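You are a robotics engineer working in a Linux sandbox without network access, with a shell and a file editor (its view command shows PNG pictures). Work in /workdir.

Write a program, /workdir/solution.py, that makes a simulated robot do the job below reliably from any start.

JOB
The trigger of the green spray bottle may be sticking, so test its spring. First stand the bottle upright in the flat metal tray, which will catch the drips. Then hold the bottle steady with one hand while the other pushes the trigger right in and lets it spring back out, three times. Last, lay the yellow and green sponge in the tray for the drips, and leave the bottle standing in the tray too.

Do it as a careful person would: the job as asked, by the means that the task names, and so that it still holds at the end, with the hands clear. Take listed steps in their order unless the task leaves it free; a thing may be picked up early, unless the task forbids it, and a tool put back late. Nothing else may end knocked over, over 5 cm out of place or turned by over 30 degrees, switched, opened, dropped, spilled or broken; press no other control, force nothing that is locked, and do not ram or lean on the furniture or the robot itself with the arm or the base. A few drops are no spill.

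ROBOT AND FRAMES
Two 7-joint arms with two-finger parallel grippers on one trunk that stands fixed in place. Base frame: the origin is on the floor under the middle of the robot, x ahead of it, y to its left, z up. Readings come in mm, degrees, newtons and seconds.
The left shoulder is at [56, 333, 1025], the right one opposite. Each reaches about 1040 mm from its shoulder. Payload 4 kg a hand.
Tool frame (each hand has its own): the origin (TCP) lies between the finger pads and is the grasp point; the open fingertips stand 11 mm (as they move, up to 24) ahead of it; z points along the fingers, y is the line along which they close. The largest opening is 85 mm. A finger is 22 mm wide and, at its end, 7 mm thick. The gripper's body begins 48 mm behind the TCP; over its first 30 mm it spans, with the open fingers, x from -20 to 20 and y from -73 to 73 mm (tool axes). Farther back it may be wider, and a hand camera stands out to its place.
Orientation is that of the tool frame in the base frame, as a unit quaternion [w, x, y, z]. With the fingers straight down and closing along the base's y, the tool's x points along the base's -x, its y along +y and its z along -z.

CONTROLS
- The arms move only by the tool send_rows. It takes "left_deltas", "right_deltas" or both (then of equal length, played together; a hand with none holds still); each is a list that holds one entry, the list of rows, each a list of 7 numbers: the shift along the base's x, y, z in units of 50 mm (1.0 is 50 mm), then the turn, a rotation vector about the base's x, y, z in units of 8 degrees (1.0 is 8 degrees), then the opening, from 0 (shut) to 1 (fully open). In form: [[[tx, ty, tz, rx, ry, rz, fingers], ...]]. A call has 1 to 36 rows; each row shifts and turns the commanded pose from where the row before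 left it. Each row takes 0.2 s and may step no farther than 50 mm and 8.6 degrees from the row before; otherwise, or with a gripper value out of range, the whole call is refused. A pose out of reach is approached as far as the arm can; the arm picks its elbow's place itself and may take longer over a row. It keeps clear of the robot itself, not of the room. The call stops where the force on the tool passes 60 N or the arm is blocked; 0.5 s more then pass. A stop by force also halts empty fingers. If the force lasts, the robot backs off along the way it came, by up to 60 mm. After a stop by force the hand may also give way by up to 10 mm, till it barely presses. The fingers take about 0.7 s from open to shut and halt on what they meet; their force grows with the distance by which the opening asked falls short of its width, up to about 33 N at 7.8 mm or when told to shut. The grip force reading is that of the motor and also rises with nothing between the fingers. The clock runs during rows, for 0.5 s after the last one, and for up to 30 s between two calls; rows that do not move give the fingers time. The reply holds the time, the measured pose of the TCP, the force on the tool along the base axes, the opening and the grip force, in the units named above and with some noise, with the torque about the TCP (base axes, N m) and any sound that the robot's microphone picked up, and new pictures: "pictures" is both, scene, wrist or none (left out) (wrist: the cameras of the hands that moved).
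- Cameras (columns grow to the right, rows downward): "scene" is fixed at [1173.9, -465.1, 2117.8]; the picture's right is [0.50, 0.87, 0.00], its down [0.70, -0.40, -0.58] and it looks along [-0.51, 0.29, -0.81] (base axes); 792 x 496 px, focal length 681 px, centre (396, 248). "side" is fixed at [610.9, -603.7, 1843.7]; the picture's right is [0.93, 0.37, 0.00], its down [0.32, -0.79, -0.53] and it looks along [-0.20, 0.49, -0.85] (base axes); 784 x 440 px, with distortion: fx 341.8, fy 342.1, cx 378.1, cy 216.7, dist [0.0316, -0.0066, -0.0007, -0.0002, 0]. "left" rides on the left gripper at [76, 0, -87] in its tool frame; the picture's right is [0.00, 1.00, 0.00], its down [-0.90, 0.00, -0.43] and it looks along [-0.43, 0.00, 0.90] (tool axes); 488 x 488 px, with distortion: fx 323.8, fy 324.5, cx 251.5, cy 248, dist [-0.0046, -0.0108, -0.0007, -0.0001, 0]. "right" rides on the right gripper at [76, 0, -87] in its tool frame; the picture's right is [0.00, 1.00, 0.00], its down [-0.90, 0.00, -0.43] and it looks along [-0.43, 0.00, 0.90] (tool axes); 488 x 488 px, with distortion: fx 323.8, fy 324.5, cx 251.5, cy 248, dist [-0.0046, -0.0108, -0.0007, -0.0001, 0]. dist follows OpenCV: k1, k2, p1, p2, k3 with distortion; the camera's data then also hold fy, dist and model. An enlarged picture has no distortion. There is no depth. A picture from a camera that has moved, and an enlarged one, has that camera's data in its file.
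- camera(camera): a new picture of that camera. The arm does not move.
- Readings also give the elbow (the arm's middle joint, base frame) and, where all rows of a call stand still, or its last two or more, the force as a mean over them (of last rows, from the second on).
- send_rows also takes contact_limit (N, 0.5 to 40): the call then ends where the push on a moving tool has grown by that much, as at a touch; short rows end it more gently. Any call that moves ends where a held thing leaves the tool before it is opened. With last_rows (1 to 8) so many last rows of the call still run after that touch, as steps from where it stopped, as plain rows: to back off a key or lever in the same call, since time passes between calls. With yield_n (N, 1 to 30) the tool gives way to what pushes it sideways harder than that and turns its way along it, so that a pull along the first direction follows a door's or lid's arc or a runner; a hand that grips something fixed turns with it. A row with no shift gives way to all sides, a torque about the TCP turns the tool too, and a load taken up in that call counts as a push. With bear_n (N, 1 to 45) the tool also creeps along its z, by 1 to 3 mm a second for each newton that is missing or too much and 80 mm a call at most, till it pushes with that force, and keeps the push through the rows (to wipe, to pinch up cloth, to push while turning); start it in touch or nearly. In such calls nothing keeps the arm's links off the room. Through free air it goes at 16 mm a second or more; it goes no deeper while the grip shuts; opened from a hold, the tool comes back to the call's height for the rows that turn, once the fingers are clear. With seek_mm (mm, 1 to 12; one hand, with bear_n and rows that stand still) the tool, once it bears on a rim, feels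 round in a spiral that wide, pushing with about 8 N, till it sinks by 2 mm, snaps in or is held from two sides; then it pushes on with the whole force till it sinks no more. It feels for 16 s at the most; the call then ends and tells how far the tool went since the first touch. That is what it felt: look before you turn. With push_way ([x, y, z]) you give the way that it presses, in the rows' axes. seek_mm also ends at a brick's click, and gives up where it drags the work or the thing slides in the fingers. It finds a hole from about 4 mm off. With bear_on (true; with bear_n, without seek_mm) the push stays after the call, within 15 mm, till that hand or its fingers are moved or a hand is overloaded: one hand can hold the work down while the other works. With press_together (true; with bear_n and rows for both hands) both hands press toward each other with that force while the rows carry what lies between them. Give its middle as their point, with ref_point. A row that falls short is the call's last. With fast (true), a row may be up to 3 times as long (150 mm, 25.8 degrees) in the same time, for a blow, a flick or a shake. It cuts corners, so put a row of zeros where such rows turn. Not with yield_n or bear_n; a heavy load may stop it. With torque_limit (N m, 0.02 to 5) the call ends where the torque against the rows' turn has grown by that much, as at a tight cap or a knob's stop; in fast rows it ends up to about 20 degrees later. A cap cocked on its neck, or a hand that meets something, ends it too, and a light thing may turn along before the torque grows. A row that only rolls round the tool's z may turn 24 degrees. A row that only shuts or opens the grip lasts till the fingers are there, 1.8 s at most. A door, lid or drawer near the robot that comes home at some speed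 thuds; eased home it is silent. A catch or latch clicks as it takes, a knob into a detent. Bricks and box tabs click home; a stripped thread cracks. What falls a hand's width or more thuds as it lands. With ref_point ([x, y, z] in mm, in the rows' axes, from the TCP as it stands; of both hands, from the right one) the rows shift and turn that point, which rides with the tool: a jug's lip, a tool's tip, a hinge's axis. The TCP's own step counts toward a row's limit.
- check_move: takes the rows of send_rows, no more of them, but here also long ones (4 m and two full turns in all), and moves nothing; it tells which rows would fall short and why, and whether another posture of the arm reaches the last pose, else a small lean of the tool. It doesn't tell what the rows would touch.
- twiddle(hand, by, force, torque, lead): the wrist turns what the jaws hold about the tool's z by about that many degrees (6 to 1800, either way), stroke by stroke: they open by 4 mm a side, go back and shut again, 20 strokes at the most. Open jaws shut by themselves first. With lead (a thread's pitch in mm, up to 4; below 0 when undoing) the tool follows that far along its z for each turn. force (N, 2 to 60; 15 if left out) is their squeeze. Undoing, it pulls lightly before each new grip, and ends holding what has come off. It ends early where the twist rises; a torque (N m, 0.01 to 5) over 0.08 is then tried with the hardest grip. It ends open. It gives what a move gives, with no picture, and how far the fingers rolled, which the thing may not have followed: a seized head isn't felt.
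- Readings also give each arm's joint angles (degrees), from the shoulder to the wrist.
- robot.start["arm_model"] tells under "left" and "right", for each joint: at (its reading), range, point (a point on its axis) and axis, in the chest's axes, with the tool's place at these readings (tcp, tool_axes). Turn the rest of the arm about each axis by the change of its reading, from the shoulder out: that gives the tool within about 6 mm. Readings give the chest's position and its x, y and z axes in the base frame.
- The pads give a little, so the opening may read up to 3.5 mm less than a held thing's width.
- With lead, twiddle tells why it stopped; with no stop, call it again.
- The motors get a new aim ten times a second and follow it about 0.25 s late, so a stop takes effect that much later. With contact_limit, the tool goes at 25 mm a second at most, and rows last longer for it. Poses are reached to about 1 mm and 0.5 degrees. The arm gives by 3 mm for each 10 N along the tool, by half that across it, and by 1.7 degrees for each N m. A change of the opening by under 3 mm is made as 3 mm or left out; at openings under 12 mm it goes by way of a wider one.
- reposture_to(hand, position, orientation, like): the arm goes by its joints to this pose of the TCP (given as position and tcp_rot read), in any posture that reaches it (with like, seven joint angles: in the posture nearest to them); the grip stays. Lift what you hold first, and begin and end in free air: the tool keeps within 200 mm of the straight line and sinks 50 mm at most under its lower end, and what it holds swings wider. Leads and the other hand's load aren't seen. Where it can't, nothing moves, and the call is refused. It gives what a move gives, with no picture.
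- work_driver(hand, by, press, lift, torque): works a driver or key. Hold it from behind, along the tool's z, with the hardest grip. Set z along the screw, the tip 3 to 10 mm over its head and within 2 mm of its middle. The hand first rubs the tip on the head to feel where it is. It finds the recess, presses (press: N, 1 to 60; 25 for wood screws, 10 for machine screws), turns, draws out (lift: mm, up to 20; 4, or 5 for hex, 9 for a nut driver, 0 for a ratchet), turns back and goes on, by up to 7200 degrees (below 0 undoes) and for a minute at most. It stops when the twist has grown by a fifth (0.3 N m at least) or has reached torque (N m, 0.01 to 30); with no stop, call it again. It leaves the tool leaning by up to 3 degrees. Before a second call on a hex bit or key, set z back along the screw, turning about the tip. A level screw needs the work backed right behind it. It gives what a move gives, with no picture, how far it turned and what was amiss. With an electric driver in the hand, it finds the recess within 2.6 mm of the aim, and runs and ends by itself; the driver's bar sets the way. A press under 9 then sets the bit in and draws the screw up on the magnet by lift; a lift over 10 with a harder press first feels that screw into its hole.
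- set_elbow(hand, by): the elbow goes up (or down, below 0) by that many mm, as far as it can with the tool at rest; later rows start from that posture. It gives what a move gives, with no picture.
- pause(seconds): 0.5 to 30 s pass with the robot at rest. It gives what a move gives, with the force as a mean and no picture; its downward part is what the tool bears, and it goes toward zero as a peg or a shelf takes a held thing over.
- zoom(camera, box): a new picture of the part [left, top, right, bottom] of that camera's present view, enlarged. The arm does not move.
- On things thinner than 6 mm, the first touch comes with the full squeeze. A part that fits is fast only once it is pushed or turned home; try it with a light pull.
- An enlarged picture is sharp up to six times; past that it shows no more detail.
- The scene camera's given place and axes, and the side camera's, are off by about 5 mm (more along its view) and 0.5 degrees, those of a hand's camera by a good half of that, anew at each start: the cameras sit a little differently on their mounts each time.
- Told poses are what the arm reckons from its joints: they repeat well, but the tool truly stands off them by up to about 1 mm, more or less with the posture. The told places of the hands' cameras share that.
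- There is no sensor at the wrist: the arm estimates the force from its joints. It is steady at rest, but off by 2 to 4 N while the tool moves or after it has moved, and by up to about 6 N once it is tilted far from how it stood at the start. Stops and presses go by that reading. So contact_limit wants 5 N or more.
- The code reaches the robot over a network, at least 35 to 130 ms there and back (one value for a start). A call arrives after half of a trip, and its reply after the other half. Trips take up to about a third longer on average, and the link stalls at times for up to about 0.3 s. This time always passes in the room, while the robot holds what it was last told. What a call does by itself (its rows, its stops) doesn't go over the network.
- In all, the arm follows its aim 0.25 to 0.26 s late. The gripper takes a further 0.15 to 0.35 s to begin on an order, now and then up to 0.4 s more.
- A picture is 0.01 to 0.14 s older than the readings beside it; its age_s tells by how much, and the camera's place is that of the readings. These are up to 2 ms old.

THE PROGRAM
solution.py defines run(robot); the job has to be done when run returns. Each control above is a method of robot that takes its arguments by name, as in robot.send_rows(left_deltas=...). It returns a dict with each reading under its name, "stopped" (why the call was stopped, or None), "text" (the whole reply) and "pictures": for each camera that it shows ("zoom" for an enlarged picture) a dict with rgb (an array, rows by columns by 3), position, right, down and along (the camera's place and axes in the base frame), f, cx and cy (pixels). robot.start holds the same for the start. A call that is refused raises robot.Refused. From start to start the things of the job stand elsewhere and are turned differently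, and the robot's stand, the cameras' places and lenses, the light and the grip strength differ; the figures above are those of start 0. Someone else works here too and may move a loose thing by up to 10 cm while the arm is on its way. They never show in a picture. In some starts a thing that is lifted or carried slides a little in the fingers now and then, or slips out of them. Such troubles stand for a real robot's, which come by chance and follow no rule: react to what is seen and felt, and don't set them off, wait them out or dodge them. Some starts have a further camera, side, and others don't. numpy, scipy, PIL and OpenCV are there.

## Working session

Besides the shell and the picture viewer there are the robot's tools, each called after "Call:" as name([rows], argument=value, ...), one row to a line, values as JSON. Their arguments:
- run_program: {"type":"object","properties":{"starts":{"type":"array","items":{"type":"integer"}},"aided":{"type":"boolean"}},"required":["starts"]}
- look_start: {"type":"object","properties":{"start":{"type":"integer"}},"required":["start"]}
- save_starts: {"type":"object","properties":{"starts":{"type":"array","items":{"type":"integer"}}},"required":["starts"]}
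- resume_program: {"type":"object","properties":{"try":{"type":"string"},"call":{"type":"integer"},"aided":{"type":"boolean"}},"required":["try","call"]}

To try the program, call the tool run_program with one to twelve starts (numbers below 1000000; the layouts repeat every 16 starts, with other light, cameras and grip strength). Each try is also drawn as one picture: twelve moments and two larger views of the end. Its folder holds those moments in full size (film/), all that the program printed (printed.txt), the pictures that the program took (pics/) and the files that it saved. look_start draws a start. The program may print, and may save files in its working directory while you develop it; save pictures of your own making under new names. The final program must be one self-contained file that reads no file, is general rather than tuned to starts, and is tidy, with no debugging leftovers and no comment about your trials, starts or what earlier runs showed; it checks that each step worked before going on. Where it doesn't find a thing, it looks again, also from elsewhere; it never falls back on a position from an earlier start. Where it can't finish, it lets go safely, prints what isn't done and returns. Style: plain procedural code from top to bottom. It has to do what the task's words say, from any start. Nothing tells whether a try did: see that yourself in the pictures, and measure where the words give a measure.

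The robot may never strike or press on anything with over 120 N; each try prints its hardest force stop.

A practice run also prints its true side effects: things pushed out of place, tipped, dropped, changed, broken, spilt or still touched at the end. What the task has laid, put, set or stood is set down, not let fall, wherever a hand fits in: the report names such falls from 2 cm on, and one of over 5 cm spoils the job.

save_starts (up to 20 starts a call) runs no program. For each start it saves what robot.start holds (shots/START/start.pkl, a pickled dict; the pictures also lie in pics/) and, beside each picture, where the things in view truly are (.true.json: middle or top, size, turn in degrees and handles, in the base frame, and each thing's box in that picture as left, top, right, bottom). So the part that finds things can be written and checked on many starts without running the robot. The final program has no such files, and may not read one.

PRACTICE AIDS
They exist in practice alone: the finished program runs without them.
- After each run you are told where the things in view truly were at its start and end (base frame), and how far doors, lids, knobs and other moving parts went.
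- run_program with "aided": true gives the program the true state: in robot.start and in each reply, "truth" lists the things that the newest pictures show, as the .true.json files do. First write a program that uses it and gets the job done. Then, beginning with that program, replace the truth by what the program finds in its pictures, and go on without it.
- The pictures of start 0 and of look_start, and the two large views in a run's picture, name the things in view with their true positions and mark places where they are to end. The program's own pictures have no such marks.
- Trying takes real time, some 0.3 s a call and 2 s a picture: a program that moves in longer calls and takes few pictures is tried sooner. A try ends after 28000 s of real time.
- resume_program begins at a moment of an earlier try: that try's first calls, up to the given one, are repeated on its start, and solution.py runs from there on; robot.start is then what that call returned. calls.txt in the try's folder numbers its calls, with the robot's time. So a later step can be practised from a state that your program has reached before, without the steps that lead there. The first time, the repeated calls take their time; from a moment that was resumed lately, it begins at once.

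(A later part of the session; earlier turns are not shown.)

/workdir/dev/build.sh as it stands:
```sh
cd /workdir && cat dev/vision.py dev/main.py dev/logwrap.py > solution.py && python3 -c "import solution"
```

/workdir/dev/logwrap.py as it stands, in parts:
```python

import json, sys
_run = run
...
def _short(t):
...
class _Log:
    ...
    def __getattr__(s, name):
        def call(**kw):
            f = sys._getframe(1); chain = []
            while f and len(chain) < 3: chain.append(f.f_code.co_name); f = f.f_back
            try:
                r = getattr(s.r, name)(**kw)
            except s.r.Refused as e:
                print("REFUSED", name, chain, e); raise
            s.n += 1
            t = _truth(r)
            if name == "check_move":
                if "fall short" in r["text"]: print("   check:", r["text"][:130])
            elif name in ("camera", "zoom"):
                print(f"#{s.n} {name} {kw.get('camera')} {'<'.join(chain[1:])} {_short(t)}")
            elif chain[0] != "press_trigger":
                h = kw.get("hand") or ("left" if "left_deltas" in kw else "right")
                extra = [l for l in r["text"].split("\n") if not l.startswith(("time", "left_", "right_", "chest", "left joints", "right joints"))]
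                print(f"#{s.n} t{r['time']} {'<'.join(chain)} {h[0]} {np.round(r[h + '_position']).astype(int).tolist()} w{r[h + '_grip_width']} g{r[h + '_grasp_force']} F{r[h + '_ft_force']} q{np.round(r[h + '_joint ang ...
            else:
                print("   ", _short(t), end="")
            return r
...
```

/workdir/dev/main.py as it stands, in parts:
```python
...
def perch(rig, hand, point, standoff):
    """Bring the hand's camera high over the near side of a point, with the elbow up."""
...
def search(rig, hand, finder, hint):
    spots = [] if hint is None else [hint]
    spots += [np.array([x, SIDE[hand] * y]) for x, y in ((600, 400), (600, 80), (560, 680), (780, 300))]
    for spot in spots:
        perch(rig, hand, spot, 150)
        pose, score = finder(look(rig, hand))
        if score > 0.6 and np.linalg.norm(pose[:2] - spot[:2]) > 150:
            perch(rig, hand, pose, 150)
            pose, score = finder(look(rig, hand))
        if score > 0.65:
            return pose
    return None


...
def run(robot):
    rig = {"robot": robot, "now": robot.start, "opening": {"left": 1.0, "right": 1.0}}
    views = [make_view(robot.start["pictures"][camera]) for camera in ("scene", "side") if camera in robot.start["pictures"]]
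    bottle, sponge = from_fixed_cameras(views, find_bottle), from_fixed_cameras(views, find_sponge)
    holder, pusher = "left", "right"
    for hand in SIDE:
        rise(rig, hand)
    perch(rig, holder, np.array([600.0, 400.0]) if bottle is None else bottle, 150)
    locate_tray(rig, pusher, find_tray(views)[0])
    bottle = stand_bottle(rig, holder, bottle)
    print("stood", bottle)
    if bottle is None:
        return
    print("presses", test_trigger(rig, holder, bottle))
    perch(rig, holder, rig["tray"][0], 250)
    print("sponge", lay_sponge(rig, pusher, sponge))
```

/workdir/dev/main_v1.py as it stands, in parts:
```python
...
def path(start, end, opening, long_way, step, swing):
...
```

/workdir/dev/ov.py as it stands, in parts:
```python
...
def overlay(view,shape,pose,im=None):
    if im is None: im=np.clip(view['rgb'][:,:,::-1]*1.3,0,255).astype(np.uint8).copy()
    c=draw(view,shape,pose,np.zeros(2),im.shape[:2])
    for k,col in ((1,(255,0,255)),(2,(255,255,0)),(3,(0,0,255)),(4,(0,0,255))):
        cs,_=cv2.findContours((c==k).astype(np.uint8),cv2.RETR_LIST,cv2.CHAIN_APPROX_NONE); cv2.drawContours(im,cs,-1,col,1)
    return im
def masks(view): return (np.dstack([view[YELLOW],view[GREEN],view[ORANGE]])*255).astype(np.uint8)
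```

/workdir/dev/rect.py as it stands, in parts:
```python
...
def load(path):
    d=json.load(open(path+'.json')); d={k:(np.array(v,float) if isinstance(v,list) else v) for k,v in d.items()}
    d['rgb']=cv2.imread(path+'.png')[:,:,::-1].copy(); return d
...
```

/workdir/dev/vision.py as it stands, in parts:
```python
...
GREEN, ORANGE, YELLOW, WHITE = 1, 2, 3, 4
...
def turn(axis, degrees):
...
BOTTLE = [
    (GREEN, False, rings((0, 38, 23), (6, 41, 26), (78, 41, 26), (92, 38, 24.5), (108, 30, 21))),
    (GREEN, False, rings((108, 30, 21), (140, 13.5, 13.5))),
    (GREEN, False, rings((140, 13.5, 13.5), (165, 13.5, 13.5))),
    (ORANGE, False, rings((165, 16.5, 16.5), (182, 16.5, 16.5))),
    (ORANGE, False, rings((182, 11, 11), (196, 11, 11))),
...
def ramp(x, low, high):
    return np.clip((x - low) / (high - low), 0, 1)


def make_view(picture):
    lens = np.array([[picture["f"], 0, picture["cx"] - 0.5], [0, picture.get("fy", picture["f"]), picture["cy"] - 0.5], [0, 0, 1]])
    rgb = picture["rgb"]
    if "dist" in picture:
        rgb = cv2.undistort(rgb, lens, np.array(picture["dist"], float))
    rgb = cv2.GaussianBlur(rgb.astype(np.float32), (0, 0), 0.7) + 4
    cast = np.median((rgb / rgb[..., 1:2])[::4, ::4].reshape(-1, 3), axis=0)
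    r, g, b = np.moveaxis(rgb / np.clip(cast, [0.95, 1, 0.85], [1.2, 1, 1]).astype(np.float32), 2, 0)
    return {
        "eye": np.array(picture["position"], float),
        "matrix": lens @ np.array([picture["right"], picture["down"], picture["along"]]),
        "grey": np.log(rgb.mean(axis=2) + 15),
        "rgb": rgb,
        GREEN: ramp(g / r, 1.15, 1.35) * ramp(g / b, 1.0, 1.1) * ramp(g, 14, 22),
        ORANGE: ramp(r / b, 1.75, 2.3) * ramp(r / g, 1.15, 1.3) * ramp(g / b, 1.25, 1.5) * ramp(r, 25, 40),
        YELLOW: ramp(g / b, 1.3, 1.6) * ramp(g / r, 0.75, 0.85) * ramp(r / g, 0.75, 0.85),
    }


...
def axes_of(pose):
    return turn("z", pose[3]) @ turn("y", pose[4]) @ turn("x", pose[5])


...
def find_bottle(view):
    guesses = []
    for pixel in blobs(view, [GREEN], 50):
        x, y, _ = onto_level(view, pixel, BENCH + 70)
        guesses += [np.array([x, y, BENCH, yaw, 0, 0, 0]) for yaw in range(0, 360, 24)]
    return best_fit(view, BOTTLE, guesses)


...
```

```bash
cd /workdir && cut -c1-260 runs/010_start13/printed.txt | tail -22; cat > dev/show.sh <<'E'
# usage: show.sh RUN PATTERN
grep -E "$2" runs/$1/printed.txt | sed -E 's/ q\[[^]]*\]//; s/ S\([^)]*\)//; s/ g-?0\.0 T/ T/; s/; the commanded.*//; s/the force on the tool changed by as much as was asked/CONTACT/; s/<stand_bottle//; s/ \(left hand\)//' | cut -c1-170
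E
for s in 0 3; do echo == $s; sh dev/show.sh 010_start$s "<carry|set_down|move<stand_b|set_jaws<take_head"; done
```

```text
#10 camera left search<stand_bottle B(635,423,860 10 t0) g-0.0 T(584,56 -88) S(800,-346,876)
    find_bottle (array([630.2, 419.7, 860. ,  10.1,   0. ,   0. ,   0. ]), 0.6221646078781355)
#11 t23.2 swing_to<perch<search l [464, 142, 1260] w85.3 g0.0 F[0.4, -0.1, 0.1] q[26, -2, 1, 78, 0, 74, 0] B(635,423,860 10 t0) g-0.0 T(584,56 -88) S(800,-346,876) 
#12 camera left search<stand_bottle B(635,423,860 10 t0) g-0.0 T(584,56 -88) S(800,-346,876)
    find_bottle (array([641.7, 435.7, 860. , 360.4,   0. ,   0. ,   0. ]), 0.7949795165644523)
#13 t26.3 swing_to<perch<search l [493, 410, 1260] w85.3 g0.3 F[0.8, -0.7, -0.4] q[-4, -3, 7, 79, 0, 74, 1] B(635,423,860 10 t0) g-0.0 T(584,56 -88) S(800,-346,876) 
#14 camera left search<stand_bottle B(635,423,860 10 t0) g-0.0 T(584,56 -88) S(800,-346,876)
    find_bottle (array([631.1, 419.1, 860. ,   9.4,   0. ,   0. ,   0. ]), 0.6323623611018818)
#15 t28.7 swing_to<perch<search l [438, 595, 1260] w85.3 g0.0 F[-0.4, -1.5, -1.1] q[-16, -1, 20, 76, 0, 74, 1] B(635,423,860 10 t0) g-0.0 T(584,56 -88) S(800,-346,876) 
#16 camera left search<stand_bottle B(635,423,860 10 t0) g-0.0 T(584,56 -88) S(800,-346,876)
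    find_bottle (array([631.8, 421.1, 860. ,   2.9,   0. ,   0. ,   0. ]), 0.813285042188284)
#17 t31.2 swing_to<perch<search l [483, 399, 1260] w85.3 g0.0 F[-0.8, -1.4, -0.9] q[-3, -5, 6, 80, 0, 74, 0] B(635,423,860 10 t0) g-0.0 T(584,56 -88) S(800,-346,876) 
#18 camera left search<stand_bottle B(635,423,860 10 t0) g-0.0 T(584,56 -88) S(800,-346,876)
    find_bottle (array([630.8, 419.8, 860. ,   9.1,   0. ,   0. ,   0. ]), 0.5984950811259616)
#19 t33.5 swing_to<perch<search l [595, 309, 1260] w85.3 g0.1 F[-0.2, -0.8, 0.5] q[13, 7, 13, 70, -3, 68, 2] B(635,423,860 10 t0) g-0.0 T(584,56 -88) S(800,-346,876) 
#20 camera left search<stand_bottle B(635,423,860 10 t0) g-0.0 T(584,56 -88) S(800,-346,876)
    find_bottle (array([633.1, 419.4, 860. ,  11.1,   0. ,   0. ,   0. ]), 0.8027519210740796)
#21 t36.3 swing_to<perch<search l [486, 397, 1260] w85.3 g0.1 F[1.2, 0.5, 0.7] q[-7, -4, 2, 80, 0, 74, 1] B(635,423,860 10 t0) g-0.0 T(584,56 -88) S(800,-346,876) 
#22 camera left search<stand_bottle B(635,423,860 10 t0) g-0.0 T(584,56 -88) S(800,-346,876)
    find_bottle (array([631.7, 420. , 860. ,   9.5,   0. ,   0. ,   0. ]), 0.6130607122907503)
stood None
END                                                                                                                                                                                                                                                                 
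== 0
#19 t29.0 set_jaws<take_head l [590, 465, 1046] w32.6 g33.0 F[0.5, -0.5, 0.4] B(587,464,860 176 t0) T(544,80 -90) 
#20 t30.6 move<run l [591, 465, 1086] w32.6 g32.5 F[0.7, 0.3, -5.4] B(587,464,900 176 t1) T(544,80 -90) 
#22 t32.3 move<carry l [580, 438, 1087] w32.6 g33.0 F[0.1, 1.4, -4.1] B(577,437,900 177 t1) T(544,80 -90) 
#23 t34.0 move<carry l [571, 410, 1087] w32.6 g32.7 F[0.3, 0.0, -5.4] B(568,410,900 177 t1) T(544,80 -90) 
#24 t35.8 move<carry l [560, 382, 1087] w32.6 g32.5 F[0.2, 1.0, -4.7] B(557,382,900 178 t0) T(544,80 -90) 
#25 t37.5 move<carry l [550, 355, 1087] w32.6 g33.1 F[0.5, 2.1, -5.0] B(547,354,900 179 t1) T(544,80 -90) 
#26 t39.2 move<carry l [539, 328, 1087] w32.6 g32.6 F[1.0, 1.5, -4.7] B(536,327,901 -180 t1) T(544,80 -90) 
#29 t40.9 move<carry l [540, 315, 1088] w24.0 g32.6 F[0.3, 1.5, 0.2] B(538,317,860 -180 t1) T(544,80 -90) stopped in row 3: CONTACT
#30 t42.1 move<set_down l [540, 315, 1088] w24.0 g32.5 F[0.3, 0.9, 0.1] B(538,317,860 -180 t1) T(544,80 -90) stopped in row 3: CONTACT
#31 t43.6 set_jaws<let_go<set_down l [540, 315, 1088] w85.1 g0.1 F[0.7, 0.5, 0.9] B(538,319,860 -180 t0) T(544,80 -90) 
#32 t45.2 move<let_go<set_down l [540, 315, 1168] w85.1 g0.0 F[0.4, 0.7, -0.9] B(538,319,860 -180 t0) T(544,80 -90) 
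#45 t52.5 set_jaws<take_head l [540, 321, 1047] w32.6 g33.3 F[0.1, -0.7, 1.3] B(538,320,860 -180 t0) T(544,80 -90) 
#46 t54.1 move<run l [540, 320, 1087] w32.6 g32.4 F[1.2, 0.3, -4.5] B(536,320,900 -180 t0) T(544,80 -90) 
#48 t55.7 move<carry l [540, 294, 1087] w32.6 g32.7 F[0.0, 0.8, -6.2] B(536,294,900 -180 t0) T(544,80 -90) 
#49 t57.3 move<carry l [540, 269, 1087] w32.6 g33.0 F[0.5, 0.7, -5.2] B(538,268,900 -180 t0) T(544,80 -90) 
#50 t59.1 move<carry l [540, 243, 1087] w32.6 g32.9 F[-0.2, 0.3, -4.8] B(538,242,899 -180 t1) T(544,80 -90) 
#51 t60.7 move<carry l [540, 217, 1087] w32.6 g33.2 F[0.4, 1.1, -4.8] B(536,217,900 -180 t0) T(544,80 -90) 
#52 t62.3 move<carry l [539, 191, 1087] w32.6 g32.7 F[0.6, 2.1, -6.0] B(536,190,900 -180 t0) T(544,80 -90) 
#53 t63.9 move<carry l [540, 164, 1087] w32.6 g32.8 F[1.6, 1.0, -6.1] B(537,164,899 -179 t0) T(544,80 -90) 
#56 t65.6 move<carry l [540, 164, 1087] w32.6 g32.1 F[0.5, 0.7, -3.9] B(538,162,900 -157 t1) T(544,80 -90) 
#57 t66.8 move<carry l [540, 163, 1086] w32.6 g32.6 F[0.8, 0.2, -5.4] B(538,160,899 -134 t0) T(544,80 -90) 
#58 t67.9 move<carry l [540, 164, 1087] w32.6 g32.7 F[-0.4, -0.4, -4.9] B(539,161,900 -112 t1) T(544,80 -90) 
#59 t69.0 move<carry l [540, 162, 1087] w32.6 g33.3 F[-0.2, 0.6, -4.8] B(540,158,900 -90 t0) T(544,80 -90) 
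#61 t71.7 move<set_down l [540, 162, 1055] w32.6 g32.8 F[-0.8, 0.2, -4.9] B(540,159,864 -87 t0) T(544,80 -90) stopped in row 9: CONTACT
#62 t73.2 set_jaws<let_go<set_down l [540, 162, 1055] w84.8 g0.1 F[0.5, 0.4, -0.2] B(539,159,864 -87 t0) T(544,80 -90) 
#63 t74.6 move<let_go<set_down l [540, 163, 1134] w84.8 g0.0 F[0.2, 0.1, -1.1] B(539,159,864 -87 t0) T(544,80 -90) 
#73 t82.0 set_jaws<take_head<test_trigger l [539, 161, 1052] w32.6 g32.3 F[-0.1, 1.3, 0.3] B(539,159,864 -87 t0) T(544,80 -90) 
== 3
#21 t29.7 set_jaws<take_head l [525, 465, 1047] w32.7 g29.0 F[2.8, 1.5, 2.1] B(523,466,860 -36 t0) T(548,-20 -90) 
#22 t31.1 move<run l [525, 465, 1087] w32.7 g28.7 F[1.1, 2.9, -6.8] B(524,468,899 -36 t1) T(548,-20 -90) 
#24 t32.7 move<carry l [528, 438, 1087] w32.7 g28.9 F[0.6, 1.5, -5.9] B(526,441,898 -32 t1) T(548,-20 -90) 
#25 t34.4 move<carry l [528, 412, 1087] w32.7 g28.6 F[0.3, 1.9, -6.9] B(526,413,899 -28 t1) T(548,-20 -90) 
#26 t36.0 move<carry l [530, 385, 1086] w32.7 g28.4 F[0.8, 2.8, -5.2] B(529,386,898 -23 t1) T(548,-20 -90) 
#27 t37.6 move<carry l [531, 359, 1088] w32.7 g29.1 F[1.2, 3.1, -7.5] B(530,361,901 -19 t1) T(548,-20 -90) 
#28 t39.4 move<carry l [534, 332, 1087] w32.7 g28.4 F[1.2, 2.7, -7.3] B(532,333,899 -16 t1) T(548,-20 -90) 
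#29 t41.0 move<carry l [535, 305, 1087] w32.7 g28.2 F[0.5, 1.8, -5.6] B(533,307,899 -11 t1) T(548,-20 -90) 
#30 t42.6 move<carry l [537, 278, 1086] w32.7 g28.9 F[1.9, 1.4, -6.1] B(536,279,899 -8 t1) T(548,-20 -90) 
#31 t44.4 move<carry l [538, 256, 1089] w24.0 g29.7 F[1.3, -0.1, 0.8] B(519,259,859 -5 t7) T(548,-20 -90) stopped in row 3: CONTACT
#32 t45.5 move<set_down l [539, 256, 1088] w24.0 g28.8 F[2.1, -0.2, -0.9] B(520,259,859 -5 t7) T(548,-20 -90) stopped in row 2: CONTACT
#33 t47.0 set_jaws<let_go<set_down l [538, 257, 1088] w85.2 g0.1 F[1.5, -0.5, -1.7] B(530,261,859 -5 t3) T(548,-20 -90) 
#34 t48.6 move<let_go<set_down l [538, 257, 1168] w85.2 g0.0 F[1.8, 1.4, -0.1] B(535,259,860 -5 t0) T(548,-20 -90) 
#47 t56.8 set_jaws<take_head l [536, 258, 1047] w32.7 g28.5 F[2.1, 0.9, -0.1] B(534,259,860 -5 t0) T(548,-20 -90) 
#48 t58.5 move<run l [536, 259, 1086] w24.0 g15.0 F[1.5, 2.3, -0.2] B(534,260,860 -7 t1) T(548,-20 -90) 
#49 t59.5 move<set_down l [536, 259, 1086] w24.0 g29.1 F[2.3, 2.6, -0.7] B(534,260,860 -7 t0) T(548,-20 -90) stopped in row 3: CONTACT
#50 t61.1 set_jaws<let_go<set_down l [536, 258, 1086] w85.2 g0.0 F[1.3, 2.0, -0.1] B(534,261,860 -7 t0) T(548,-20 -90) 
#51 t62.7 move<let_go<set_down l [536, 258, 1167] w85.2 g0.1 F[0.5, 0.6, -1.7] B(534,261,860 -7 t0) T(548,-20 -90) 
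#64 t70.1 set_jaws<take_head l [536, 260, 1047] w32.7 g28.8 F[0.5, 1.7, 0.3] B(534,261,860 -7 t0) T(548,-20 -90) 
#65 t71.5 move<run l [535, 260, 1088] w32.7 g28.8 F[1.1, 1.5, -8.0] B(533,261,900 -7 t0) T(548,-20 -90) 
#67 t73.2 move<carry l [537, 232, 1087] w32.7 g28.9 F[0.8, 2.6, -6.4] B(535,232,899 -6 t0) T(548,-20 -90) 
#68 t74.9 move<carry l [536, 204, 1087] w32.7 g28.7 F[1.5, 0.9, -5.5] B(534,205,900 -5 t0) T(548,-20 -90) 
#69 t76.6 move<carry l [537, 175, 1088] w32.7 g28.9 F[2.0, 1.1, -5.0] B(535,175,900 -4 t1) T(548,-20 -90) 
#70 t78.4 move<carry l [538, 148, 1087] w32.7 g28.9 F[0.9, 3.0, -5.1] B(536,148,900 -2 t0) T(548,-20 -90) 
#71 t80.1 move<carry l [539, 119, 1088] w32.7 g28.6 F[0.4, 3.1, -6.0] B(537,119,900 -1 t0) T(548,-20 -90) 
#72 t81.8 move<carry l [540, 92, 1086] w32.7 g28.8 F[1.6, 1.9, -6.1] B(537,91,899 1 t0) T(548,-20 -90) 
#73 t83.5 move<carry l [540, 62, 1087] w32.7 g29.0 F[1.4, 0.6, -7.0] B(538,63,900 1 t0) T(548,-20 -90) 
#76 t84.9 move<carry l [538, 62, 1088] w32.4 g29.0 F[2.4, 1.9, -5.6] B(536,63,893 -13 t0) T(548,-20 -90) 
#77 t86.1 move<carry l [540, 62, 1086] w32.4 g28.5 F[1.4, 1.9, -5.9] B(537,64,891 -36 t0) T(548,-20 -90) 
#78 t87.2 move<carry l [538, 62, 1087] w32.4 g28.9 F[1.4, 2.9, -5.8] B(537,65,893 -59 t0) T(548,-20 -90) 
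#79 t88.4 move<carry l [537, 62, 1088] w32.4 g28.6 F[1.0, 1.8, -7.1] B(537,65,893 -81 t1) T(548,-20 -90) 
#81 t90.9 move<set_down l [537, 62, 1059] w32.4 g28.7 F[0.8, 1.9, -4.8] B(537,65,864 -81 t1) T(548,-20 -90) stopped in row 9: CONTACT
#82 t92.4 set_jaws<let_go<set_down l [537, 62, 1058] w84.9 g0.0 F[1.2, 1.4, -1.1] B(537,65,864 -81 t0) T(548,-20 -90) 
#83 t93.8 move<let_go<set_down l [536, 62, 1138] w84.9 g0.1 F[-0.4, 0.5, -1.5] B(537,65,864 -81 t0) T(548,-20 -90) 
#93 t101.6 set_jaws<take_head<test_trigger l [538, 64, 1051] w32.7 g28.2 F[1.6, 1.6, 1.0] B(538,65,864 -81 t0) T(548,-20 -90) 
```

```bash
cd /workdir && cat dev/ov.py dev/rect.py | head -70; ls runs/010_start13/pics | tr '\n' ' '
```

```text
import sys; sys.path.insert(0,'/workdir/dev')
from rect import load
from vision import *
import json
def true_bottle(t):
    a=t['yaw']+180; p=np.array(t['centre'])-8.5*turn('z',a)[:,0]; return np.array([p[0],p[1],t['foot_top_z'][0],a,0,0,0])
def overlay(view,shape,pose,im=None):
    if im is None: im=np.clip(view['rgb'][:,:,::-1]*1.3,0,255).astype(np.uint8).copy()
    c=draw(view,shape,pose,np.zeros(2),im.shape[:2])
    for k,col in ((1,(255,0,255)),(2,(255,255,0)),(3,(0,0,255)),(4,(0,0,255))):
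        cs,_=cv2.findContours((c==k).astype(np.uint8),cv2.RETR_LIST,cv2.CHAIN_APPROX_NONE); cv2.drawContours(im,cs,-1,col,1)
    return im
def masks(view): return (np.dstack([view[YELLOW],view[GREEN],view[ORANGE]])*255).astype(np.uint8)
import sys; sys.path.insert(0,'/workdir/dev')
from base import *
def load(path):
    d=json.load(open(path+'.json')); d={k:(np.array(v,float) if isinstance(v,list) else v) for k,v in d.items()}
    d['rgb']=cv2.imread(path+'.png')[:,:,::-1].copy(); return d
def rectify(pic,o,eu,ev,ur,vr,s,grid=10):
    us=np.arange(ur[0],ur[1],1/s); vs=np.arange(vr[1],vr[0],-1/s)
    U,V=np.meshgrid(us,vs); P=o+U[...,None]*eu+V[...,None]*ev
    uv=proj(pic,P.reshape(-1,3)).reshape(*U.shape,2).astype(np.float32)-0.5
    im=cv2.remap(pic['rgb'][:,:,::-1].copy(),uv[...,0],uv[...,1],cv2.INTER_LINEAR)
    if grid:
      ov=im.copy()
      for u in range(int(math.ceil(ur[0]/grid)*grid),int(ur[1]),grid):
        x=int((u-ur[0])*s); cv2.line(ov,(x,0),(x,im.shape[0]),(255,255,0),1)
      for v in range(int(math.ceil(vr[0]/grid)*grid),int(vr[1]),grid):
        y=int((vr[1]-v)*s); cv2.line(ov,(0,y),(im.shape[1],y),(255,255,0),1)
      im=cv2.addWeighted(im,0.7,ov,0.3,0)
      for u in range(int(math.ceil(ur[0]/grid)*grid),int(ur[1]),grid): cv2.putText(im,str(u),(int((u-ur[0])*s)+1,12),0,0.35,(0,255,255))
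      for v in range(int(math.ceil(vr[0]/grid)*grid),int(vr[1]),grid): cv2.putText(im,str(v),(0,int((vr[1]-v)*s)-2),0,0.35,(0,255,255))
    return im
000_left.json 000_left.png 000_right.json 000_right.png 000_scene.json 000_scene.png 000_side.json 000_side.png 009_right.json 009_right.png 010_left.json 010_left.png 012_left.json 012_left.png 014_left.json 014_left.png 017_left.json 017_left.png 019_left.json 019_left.png 021_left.json 021_left.png 024_left.json 024_left.png 026_left.json 026_left.png 
```

```bash
cd /workdir && cat > dev/t3.py <<'E'
import sys; sys.path.insert(0,'/workdir/dev')
from ov import *
ims=[]
for p in sys.argv[1:]:
    v=make_view(load(p)); pose,s=find_bottle(v); print(p,np.round(pose,1),round(s,2))
    ims.append(np.vstack([overlay(v,BOTTLE,pose),masks(v)]))
cv2.imwrite('/workdir/tmp/a.png',np.hstack(ims))
E
python3 dev/t3.py runs/010_start13/pics/010_left runs/010_start13/pics/014_left runs/010_start13/pics/019_left
```

```text
runs/010_start13/pics/010_left [630.9 420.1 860.    9.9   0.    0.    0. ] 0.61
runs/010_start13/pics/014_left [641.7 435.7 860.  360.4   0.    0.    0. ] 0.79
runs/010_start13/pics/019_left [631.8 421.1 860.    2.9   0.    0.    0. ] 0.81
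```

View /workdir/tmp/a.png

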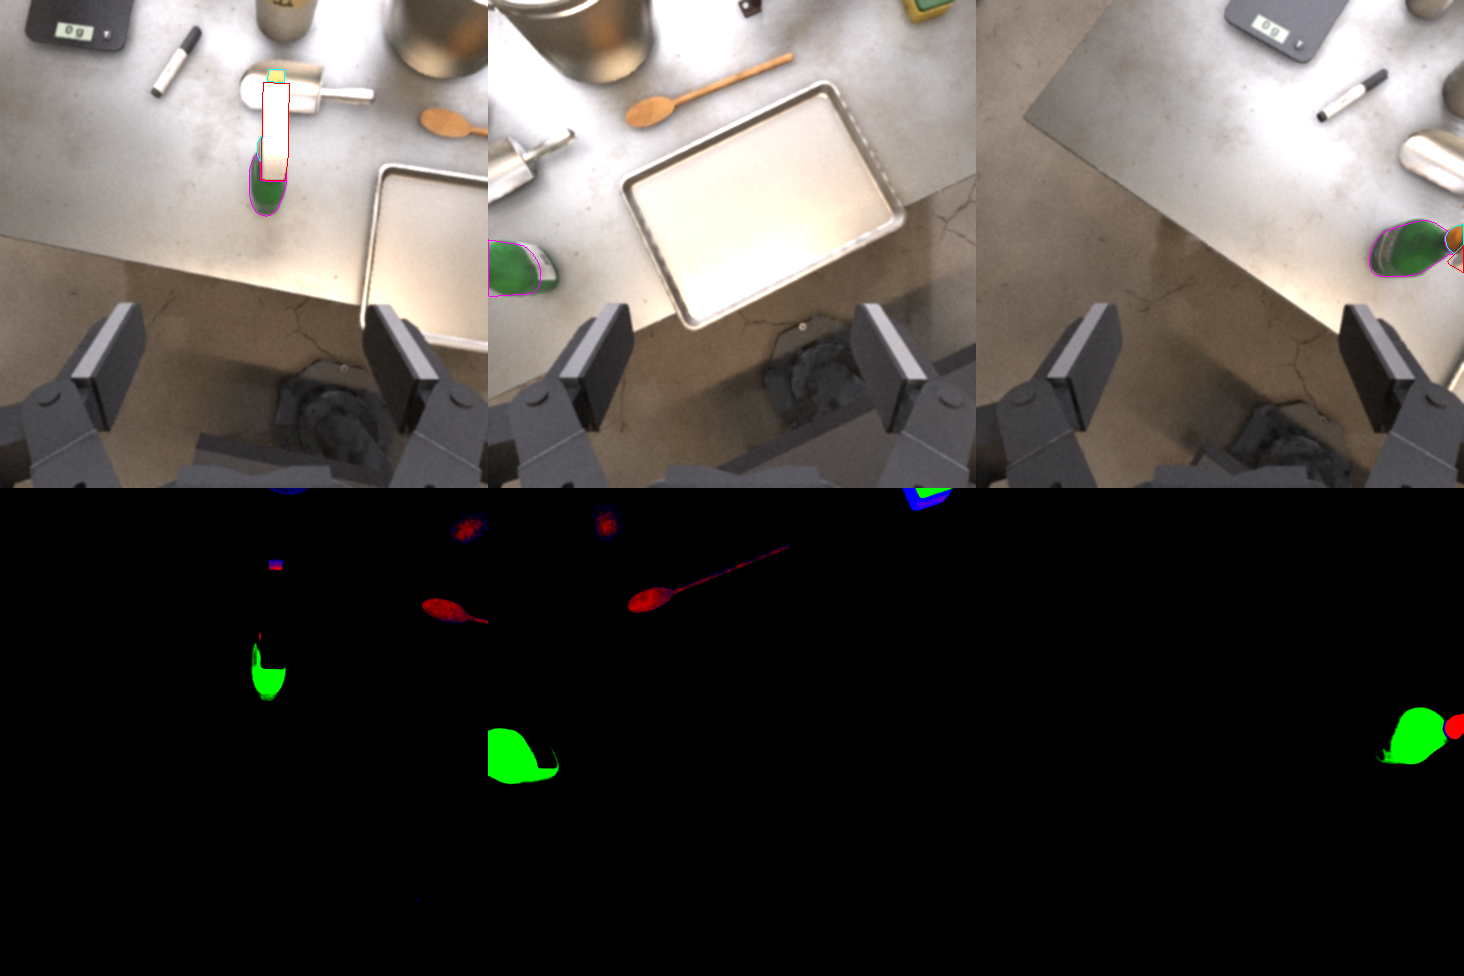

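```bash
cd /workdir && python3 - <<'E'
s=open('dev/vision.py').read()
s=s.replace('''        ORANGE: ramp(r / b, 1.75, 2.3) * ramp(r / g, 1.15, 1.3) * ramp(g / b, 1.25, 1.5) * ramp(r, 25, 40),''','''        ORANGE: np.maximum(ramp(r / b, 1.75, 2.3) * ramp(r / g, 1.15, 1.3), ramp(rgb[..., 0], 238, 252)) * ramp(g / b, 1.25, 1.5) * ramp(r, 25, 40),''')
s=s.replace('''turn("z", pose[3]) @ turn("y", pose[4]) @ turn("x", pose[5])''','''turn("z", pose[3]) @ turn("y", pose[4]) @ turn("z", pose[5])''')
open('dev/vision.py','w').write(s)
s=open('dev/main.py').read()
s=s.replace("perch(rig, hand, spot, 150)","perch(rig, hand, spot, 220)").replace("perch(rig, hand, pose, 150)","perch(rig, hand, pose, 220)").replace("else bottle, 150)","else bottle, 220)")
s=s.replace("if score > 0.65:","if score > 0.55:").replace("if score > 0.6 and np.linalg","if score > 0.5 and np.linalg")
open('dev/main.py','w').write(s)
s=open('dev/logwrap.py').read()
s=s.replace('''                print(f"#{s.n} {name} {kw.get('camera')} {'<'.join(chain[1:])} {_short(t)}")''','''                print(f"#{s.n} {name} {kw.get('camera')} {'<'.join(chain[1:])} {_short(t)}")
                p = dict(r["pictures"][kw["camera"] if name == "camera" else "zoom"])
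                p["rgb"] = cv2.imencode(".png", p["rgb"])[1]
                pickle.dump({"pic": p, "truth": dict(_T), "seen": list(t), "chain": chain[1:], "camera": kw["camera"]}, open(f"v{s.n:03d}.pkl", "wb"))''')
s=s.replace("import json, sys","import json, sys, pickle")
open('dev/logwrap.py','w').write(s)
E
python3 dev/t3.py runs/010_start13/pics/010_left; sh dev/build.sh
```

```text
runs/010_start13/pics/010_left [631.7 419.3 860.    9.4   0.    0.    0. ] 0.65
```

Call:
run_program(starts=[7,8,9,10,11,12,13,14,15,16,17,18], aided=true)

```text
start 7: the program ran to its end; ended at 180 s after 164 calls; force stops 0; side effects: none; picture: runs/011_start7/film.png
truly, at the start (base frame, mm): small spray bottle middle [485.0, 518.0, 972.0], turned -83.0 degrees; drying tray middle [537.0, 30.0, 869.0], turned -90.0 degrees; small spray bottle trigger middle [481.0, 549.0, 1040.0], turned to -0.0 degrees (shut 0.0, open 20.0); sponge middle [629.0, -346.0, 876.0]; wooden spoon middle [702.0, -20.0, 868.0], turned 88.0 degrees
truly, at the end (base frame, mm): small spray bottle middle [542.0, 112.0, 976.0], turned 89.0 degrees; drying tray middle [537.0, 30.0, 869.0], turned -90.0 degrees; small spray bottle trigger middle [541.0, 81.0, 1044.0], turned to -0.0 degrees (shut 0.0, open 20.0); sponge middle [538.0, -46.0, 880.0]
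truly, parts that move: small spray bottle trigger turns from 0 (shut) to 20 (open) degrees: -0 at the start, -0 to 20 on the way, -0 at the end; kitchen scale tare button slides from 0 (shut) to 2 (open) mm: -0 at the start, -0 to -0 on the way, -0 at the end; bench burner knob turns from 0 (shut) to 160 (open) degrees: 0 at the start, 0 to 0 on the way, 0 at the end; bench burner spark button slides from 0 (shut) to 6 (open) mm: -0 at the start, -0 to -0 on the way, -0 at the end; dial turns from 0 (shut) to 355 (open) degrees: 0 at the start, 0 to 0 on the way, 0 at the end

start 8: the program ran to its end; ended at 177 s after 171 calls; force stops 0; side effects: none; picture: runs/011_start8/film.png
truly, at the start (base frame, mm): small spray bottle middle [573.0, 605.0, 972.0], turned -179.0 degrees; drying tray middle [544.0, 80.0, 869.0], turned -90.0 degrees; small spray bottle trigger middle [603.0, 605.0, 1040.0], turned to -0.0 degrees (shut 0.0, open 20.0); sponge middle [600.0, -317.0, 876.0]; wooden spoon middle [709.0, 30.0, 868.0], turned 88.0 degrees
truly, at the end (base frame, mm): small spray bottle middle [542.0, 162.0, 976.0], turned 94.0 degrees; drying tray middle [544.0, 80.0, 869.0], turned -90.0 degrees; small spray bottle trigger middle [544.0, 131.0, 1044.0], turned to -0.0 degrees (shut 0.0, open 20.0); sponge middle [540.0, 10.0, 880.0]
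truly, parts that move: small spray bottle trigger turns from 0 (shut) to 20 (open) degrees: -0 at the start, -0 to 20 on the way, -0 at the end; kitchen scale tare button slides from 0 (shut) to 2 (open) mm: -0 at the start, -0 to -0 on the way, -0 at the end; bench burner knob turns from 0 (shut) to 160 (open) degrees: 0 at the start, 0 to 0 on the way, 0 at the end; bench burner spark button slides from 0 (shut) to 6 (open) mm: -0 at the start, -0 to -0 on the way, -0 at the end; dial turns from 0 (shut) to 355 (open) degrees: 0 at the start, 0 to 0 on the way, 0 at the end

start 9: the program ran to its end; ended at 158 s after 143 calls; force stops 0; side effects: none; picture: runs/011_start9/film.png
truly, at the start (base frame, mm): small spray bottle middle [558.0, 391.0, 972.0], turned 172.0 degrees; drying tray middle [595.0, -14.0, 869.0], turned -94.0 degrees; small spray bottle trigger middle [588.0, 387.0, 1040.0], turned to -0.0 degrees (shut 0.0, open 20.0); sponge middle [714.0, -443.0, 876.0]
truly, at the end (base frame, mm): small spray bottle middle [574.0, 57.0, 976.0], turned 91.0 degrees; drying tray middle [595.0, -14.0, 869.0], turned -94.0 degrees; small spray bottle trigger middle [574.0, 26.0, 1044.0], turned to -0.0 degrees (shut 0.0, open 20.0); sponge middle [552.0, -81.0, 880.0]
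truly, parts that move: small spray bottle trigger turns from 0 (shut) to 20 (open) degrees: -0 at the start, -0 to 20 on the way, -0 at the end; bench burner knob turns from 0 (shut) to 160 (open) degrees: 0 at the start, 0 to 0 on the way, 0 at the end; bench burner spark button slides from 0 (shut) to 6 (open) mm: -0 at the start, -0 to -0 on the way, -0 at the end; dial turns from 0 (shut) to 355 (open) degrees: 0 at the start, 0 to 0 on the way, 0 at the end

start 10: the program ran to its end; ended at 178 s after 167 calls; force stops 0; side effects: none; picture: runs/011_start10/film.png
truly, at the start (base frame, mm): small spray bottle middle [514.0, 314.0, 972.0], turned 169.0 degrees; drying tray middle [530.0, -5.0, 869.0], turned -90.0 degrees; small spray bottle trigger middle [545.0, 309.0, 1040.0], turned to -0.0 degrees (shut 0.0, open 20.0); sponge middle [574.0, -502.0, 876.0]; wooden spoon middle [695.0, -56.0, 868.0], turned 88.0 degrees; bench burner knob middle [782.0, -222.0, 923.0], turned to 0.0 degrees (shut 0.0, open 160.0)
truly, at the end (base frame, mm): small spray bottle middle [541.0, 70.0, 976.0], turned 93.0 degrees; drying tray middle [530.0, -5.0, 869.0], turned -90.0 degrees; small spray bottle trigger middle [542.0, 40.0, 1044.0], turned to -0.0 degrees (shut 0.0, open 20.0); sponge middle [540.0, -79.0, 880.0]
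truly, parts that move: small spray bottle trigger turns from 0 (shut) to 20 (open) degrees: -0 at the start, -0 to 20 on the way, -0 at the end; bench burner knob turns from 0 (shut) to 160 (open) degrees: 0 at the start, 0 to 0 on the way, 0 at the end; bench burner spark button slides from 0 (shut) to 6 (open) mm: -0 at the start, -0 to -0 on the way, -0 at the end; dial turns from 0 (shut) to 355 (open) degrees: 0 at the start, 0 to 0 on the way, 0 at the end

start 11: the program ran to its end; ended at 204 s after 195 calls; force stops 0; side effects: none; picture: runs/011_start11/film.png
truly, at the start (base frame, mm): small spray bottle middle [557.0, 457.0, 972.0], turned 156.0 degrees; drying tray middle [530.0, -61.0, 869.0], turned -90.0 degrees; small spray bottle trigger middle [585.0, 445.0, 1040.0], turned to -0.0 degrees (shut 0.0, open 20.0); sponge middle [495.0, -555.0, 876.0]; wooden spoon middle [695.0, -111.0, 868.0], turned 88.0 degrees; flour scoop middle [700.0, 229.0, 881.0], turned -86.0 degrees; bench burner knob middle [782.0, -272.0, 923.0], turned to 0.0 degrees (shut 0.0, open 160.0)
truly, at the end (base frame, mm): small spray bottle middle [542.0, 13.0, 976.0], turned 89.0 degrees; drying tray middle [530.0, -61.0, 869.0], turned -90.0 degrees; small spray bottle trigger middle [542.0, -18.0, 1044.0], turned to -0.0 degrees (shut 0.0, open 20.0); sponge middle [538.0, -132.0, 880.0]
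truly, parts that move: small spray bottle trigger turns from 0 (shut) to 20 (open) degrees: -0 at the start, -0 to 20 on the way, -0 at the end; bench burner knob turns from 0 (shut) to 160 (open) degrees: 0 at the start, 0 to 0 on the way, 0 at the end; kitchen scale tare button slides from 0 (shut) to 2 (open) mm: -0 at the start, -0 to -0 on the way, -0 at the end; bench burner spark button slides from 0 (shut) to 6 (open) mm: -0 at the start, -0 to -0 on the way, -0 at the end; dial turns from 0 (shut) to 355 (open) degrees: 0 at the start, 0 to 0 on the way, 0 at the end

start 12: the program ran to its end; ended at 188 s after 179 calls; force stops 0; side effects: none; picture: runs/011_start12/film.png
truly, at the start (base frame, mm): small spray bottle middle [599.0, 364.0, 972.0], turned 132.0 degrees; drying tray middle [591.0, 30.0, 869.0], turned -90.0 degrees; small spray bottle trigger middle [619.0, 341.0, 1040.0], turned to -0.0 degrees (shut 0.0, open 20.0); sponge middle [649.0, -520.0, 876.0]; wooden spoon middle [756.0, -20.0, 868.0], turned 88.0 degrees
truly, at the end (base frame, mm): small spray bottle middle [566.0, 104.0, 976.0], turned 92.0 degrees; drying tray middle [591.0, 30.0, 869.0], turned -90.0 degrees; small spray bottle trigger middle [567.0, 73.0, 1044.0], turned to -0.0 degrees (shut 0.0, open 20.0); sponge middle [557.0, -45.0, 880.0]
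truly, parts that move: small spray bottle trigger turns from 0 (shut) to 20 (open) degrees: -0 at the start, -0 to 20 on the way, -0 at the end; kitchen scale tare button slides from 0 (shut) to 2 (open) mm: -0 at the start, -0 to -0 on the way, -0 at the end; bench burner knob turns from 0 (shut) to 160 (open) degrees: 0 at the start, 0 to 0 on the way, 0 at the end; bench burner spark button slides from 0 (shut) to 6 (open) mm: -0 at the start, -0 to -0 on the way, -0 at the end; dial turns from 0 (shut) to 355 (open) degrees: 0 at the start, 0 to 0 on the way, 0 at the end

start 13: the program ran to its end; ended at 200 s after 204 calls; force stops 0; side effects: none; picture: runs/011_start13/film.png
truly, at the start (base frame, mm): small spray bottle middle [643.0, 424.0, 972.0], turned -170.0 degrees; drying tray middle [584.0, 56.0, 869.0], turned -88.0 degrees; small spray bottle trigger middle [674.0, 430.0, 1040.0], turned to -0.0 degrees (shut 0.0, open 20.0); sponge middle [800.0, -346.0, 876.0]
truly, at the end (base frame, mm): small spray bottle middle [550.0, 128.0, 976.0], turned 87.0 degrees; drying tray middle [584.0, 56.0, 869.0], turned -88.0 degrees; small spray bottle trigger middle [549.0, 98.0, 1044.0], turned to -0.0 degrees (shut 0.0, open 20.0); sponge middle [550.0, -21.0, 880.0]
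truly, parts that move: small spray bottle trigger turns from 0 (shut) to 20 (open) degrees: -0 at the start, -0 to 20 on the way, -0 at the end; kitchen scale tare button slides from 0 (shut) to 2 (open) mm: -0 at the start, -0 to -0 on the way, -0 at the end; bench burner knob turns from 0 (shut) to 160 (open) degrees: 0 at the start, 0 to 0 on the way, 0 at the end; bench burner spark button slides from 0 (shut) to 6 (open) mm: -0 at the start, -0 to -0 on the way, -0 at the end; dial turns from 0 (shut) to 355 (open) degrees: 0 at the start, 0 to 0 on the way, 0 at the end

start 14: the program ran to its end; ended at 164 s after 150 calls; force stops 0; side effects: none; picture: runs/011_start14/film.png
truly, at the start (base frame, mm): small spray bottle middle [523.0, 440.0, 972.0], turned 2.0 degrees; drying tray middle [592.0, 30.0, 869.0], turned -90.0 degrees; small spray bottle trigger middle [492.0, 439.0, 1040.0], turned to -0.0 degrees (shut 0.0, open 20.0); sponge middle [717.0, -392.0, 876.0]; wooden spoon middle [757.0, -20.0, 868.0], turned 88.0 degrees
truly, at the end (base frame, mm): small spray bottle middle [558.0, 105.0, 976.0], turned 89.0 degrees; drying tray middle [592.0, 30.0, 869.0], turned -90.0 degrees; small spray bottle trigger middle [558.0, 74.0, 1044.0], turned to -0.0 degrees (shut 0.0, open 20.0); sponge middle [558.0, -46.0, 880.0]
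truly, parts that move: small spray bottle trigger turns from 0 (shut) to 20 (open) degrees: -0 at the start, -0 to 20 on the way, -0 at the end; kitchen scale tare button slides from 0 (shut) to 2 (open) mm: -0 at the start, -0 to -0 on the way, -0 at the end; bench burner knob turns from 0 (shut) to 160 (open) degrees: 0 at the start, 0 to 0 on the way, 0 at the end; bench burner spark button slides from 0 (shut) to 6 (open) mm: -0 at the start, -0 to -0 on the way, -0 at the end; dial turns from 0 (shut) to 355 (open) degrees: 0 at the start, 0 to 0 on the way, 0 at the end

start 15: the program ran to its end; ended at 167 s after 160 calls; force stops 0; side effects: none; picture: runs/011_start15/film.png
truly, at the start (base frame, mm): small spray bottle middle [542.0, 398.0, 972.0], turned 149.0 degrees; drying tray middle [486.0, 80.0, 869.0], turned -90.0 degrees; small spray bottle trigger middle [568.0, 382.0, 1040.0], turned to -0.0 degrees (shut 0.0, open 20.0); sponge middle [545.0, -379.0, 876.0]; wooden spoon middle [651.0, 30.0, 868.0], turned 88.0 degrees
truly, at the end (base frame, mm): small spray bottle middle [517.0, 156.0, 976.0], turned 90.0 degrees; drying tray middle [486.0, 80.0, 869.0], turned -90.0 degrees; small spray bottle trigger middle [517.0, 125.0, 1044.0], turned to -0.0 degrees (shut 0.0, open 20.0); sponge middle [513.0, 3.0, 880.0]
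truly, parts that move: small spray bottle trigger turns from 0 (shut) to 20 (open) degrees: -0 at the start, -0 to 20 on the way, -0 at the end; kitchen scale tare button slides from 0 (shut) to 2 (open) mm: -0 at the start, -0 to -0 on the way, -0 at the end; bench burner knob turns from 0 (shut) to 160 (open) degrees: 0 at the start, 0 to 0 on the way, 0 at the end; bench burner spark button slides from 0 (shut) to 6 (open) mm: -0 at the start, -0 to -0 on the way, -0 at the end; dial turns from 0 (shut) to 355 (open) degrees: 0 at the start, 0 to 0 on the way, 0 at the end

start 16: the program ran to its end; ended at 163 s after 143 calls; force stops 0; side effects: none; picture: runs/011_start16/film.png
truly, at the start (base frame, mm): small spray bottle middle [579.0, 465.0, 972.0], turned -4.0 degrees; drying tray middle [544.0, 80.0, 869.0], turned -90.0 degrees; small spray bottle trigger middle [548.0, 467.0, 1040.0], turned to -0.0 degrees (shut 0.0, open 20.0); sponge middle [556.0, -467.0, 876.0]
truly, at the end (base frame, mm): small spray bottle middle [542.0, 152.0, 976.0], turned 89.0 degrees; drying tray middle [544.0, 80.0, 869.0], turned -90.0 degrees; small spray bottle trigger middle [542.0, 121.0, 1044.0], turned to -0.0 degrees (shut 0.0, open 20.0); sponge middle [539.0, 6.0, 880.0]
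truly, parts that move: small spray bottle trigger turns from 0 (shut) to 20 (open) degrees: -0 at the start, -0 to 20 on the way, -0 at the end; kitchen scale tare button slides from 0 (shut) to 2 (open) mm: -0 at the start, -0 to -0 on the way, -0 at the end; bench burner knob turns from 0 (shut) to 160 (open) degrees: 0 at the start, 0 to 0 on the way, 0 at the end; bench burner spark button slides from 0 (shut) to 6 (open) mm: -0 at the start, -0 to -0 on the way, -0 at the end; dial turns from 0 (shut) to 355 (open) degrees: 0 at the start, 0 to 0 on the way, 0 at the end

start 17: the program ran to its end; ended at 172 s after 159 calls; force stops 0; side effects: none; picture: runs/011_start17/film.png
truly, at the start (base frame, mm): small spray bottle middle [499.0, 332.0, 972.0], turned 167.0 degrees; drying tray middle [542.0, -20.0, 869.0], turned -90.0 degrees; small spray bottle trigger middle [529.0, 325.0, 1040.0], turned to -0.0 degrees (shut 0.0, open 20.0); sponge middle [487.0, -399.0, 876.0]; wooden spoon middle [707.0, -70.0, 868.0], turned 88.0 degrees; flour scoop middle [712.0, 270.0, 881.0], turned -86.0 degrees
truly, at the end (base frame, mm): small spray bottle middle [541.0, 51.0, 976.0], turned 89.0 degrees; drying tray middle [542.0, -20.0, 869.0], turned -90.0 degrees; small spray bottle trigger middle [541.0, 21.0, 1044.0], turned to -0.0 degrees (shut 0.0, open 20.0); sponge middle [541.0, -99.0, 880.0]
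truly, parts that move: small spray bottle trigger turns from 0 (shut) to 20 (open) degrees: -0 at the start, -0 to 20 on the way, -0 at the end; bench burner knob turns from 0 (shut) to 160 (open) degrees: 0 at the start, 0 to 0 on the way, 0 at the end; bench burner spark button slides from 0 (shut) to 6 (open) mm: -0 at the start, -0 to -0 on the way, -0 at the end; dial turns from 0 (shut) to 355 (open) degrees: 0 at the start, 0 to 0 on the way, 0 at the end

start 18: the program ran to its end; ended at 159 s after 151 calls; force stops 0; side effects: none; picture: runs/011_start18/film.png
truly, at the start (base frame, mm): small spray bottle middle [670.0, 284.0, 972.0], turned -139.0 degrees; drying tray middle [630.0, -7.0, 869.0], turned -90.0 degrees; small spray bottle trigger middle [694.0, 304.0, 1040.0], turned to -0.0 degrees (shut 0.0, open 20.0); sponge middle [707.0, -583.0, 876.0]
truly, at the end (base frame, mm): small spray bottle middle [595.0, 66.0, 976.0], turned 84.0 degrees; drying tray middle [630.0, -7.0, 869.0], turned -90.0 degrees; small spray bottle trigger middle [592.0, 36.0, 1044.0], turned to -0.0 degrees (shut 0.0, open 20.0); sponge middle [595.0, -89.0, 880.0]
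truly, parts that move: small spray bottle trigger turns from 0 (shut) to 20 (open) degrees: -0 at the start, -0 to 20 on the way, -0 at the end; kitchen scale tare button slides from 0 (shut) to 2 (open) mm: -0 at the start, -0 to -0 on the way, -0 at the end; bench burner knob turns from 0 (shut) to 160 (open) degrees: 0 at the start, 0 to 0 on the way, 0 at the end; bench burner spark button slides from 0 (shut) to 6 (open) mm: -0 at the start, -0 to -0 on the way, -0 at the end; dial turns from 0 (shut) to 355 (open) degrees: 0 at the start, 0 to 0 on the way, 0 at the end
```

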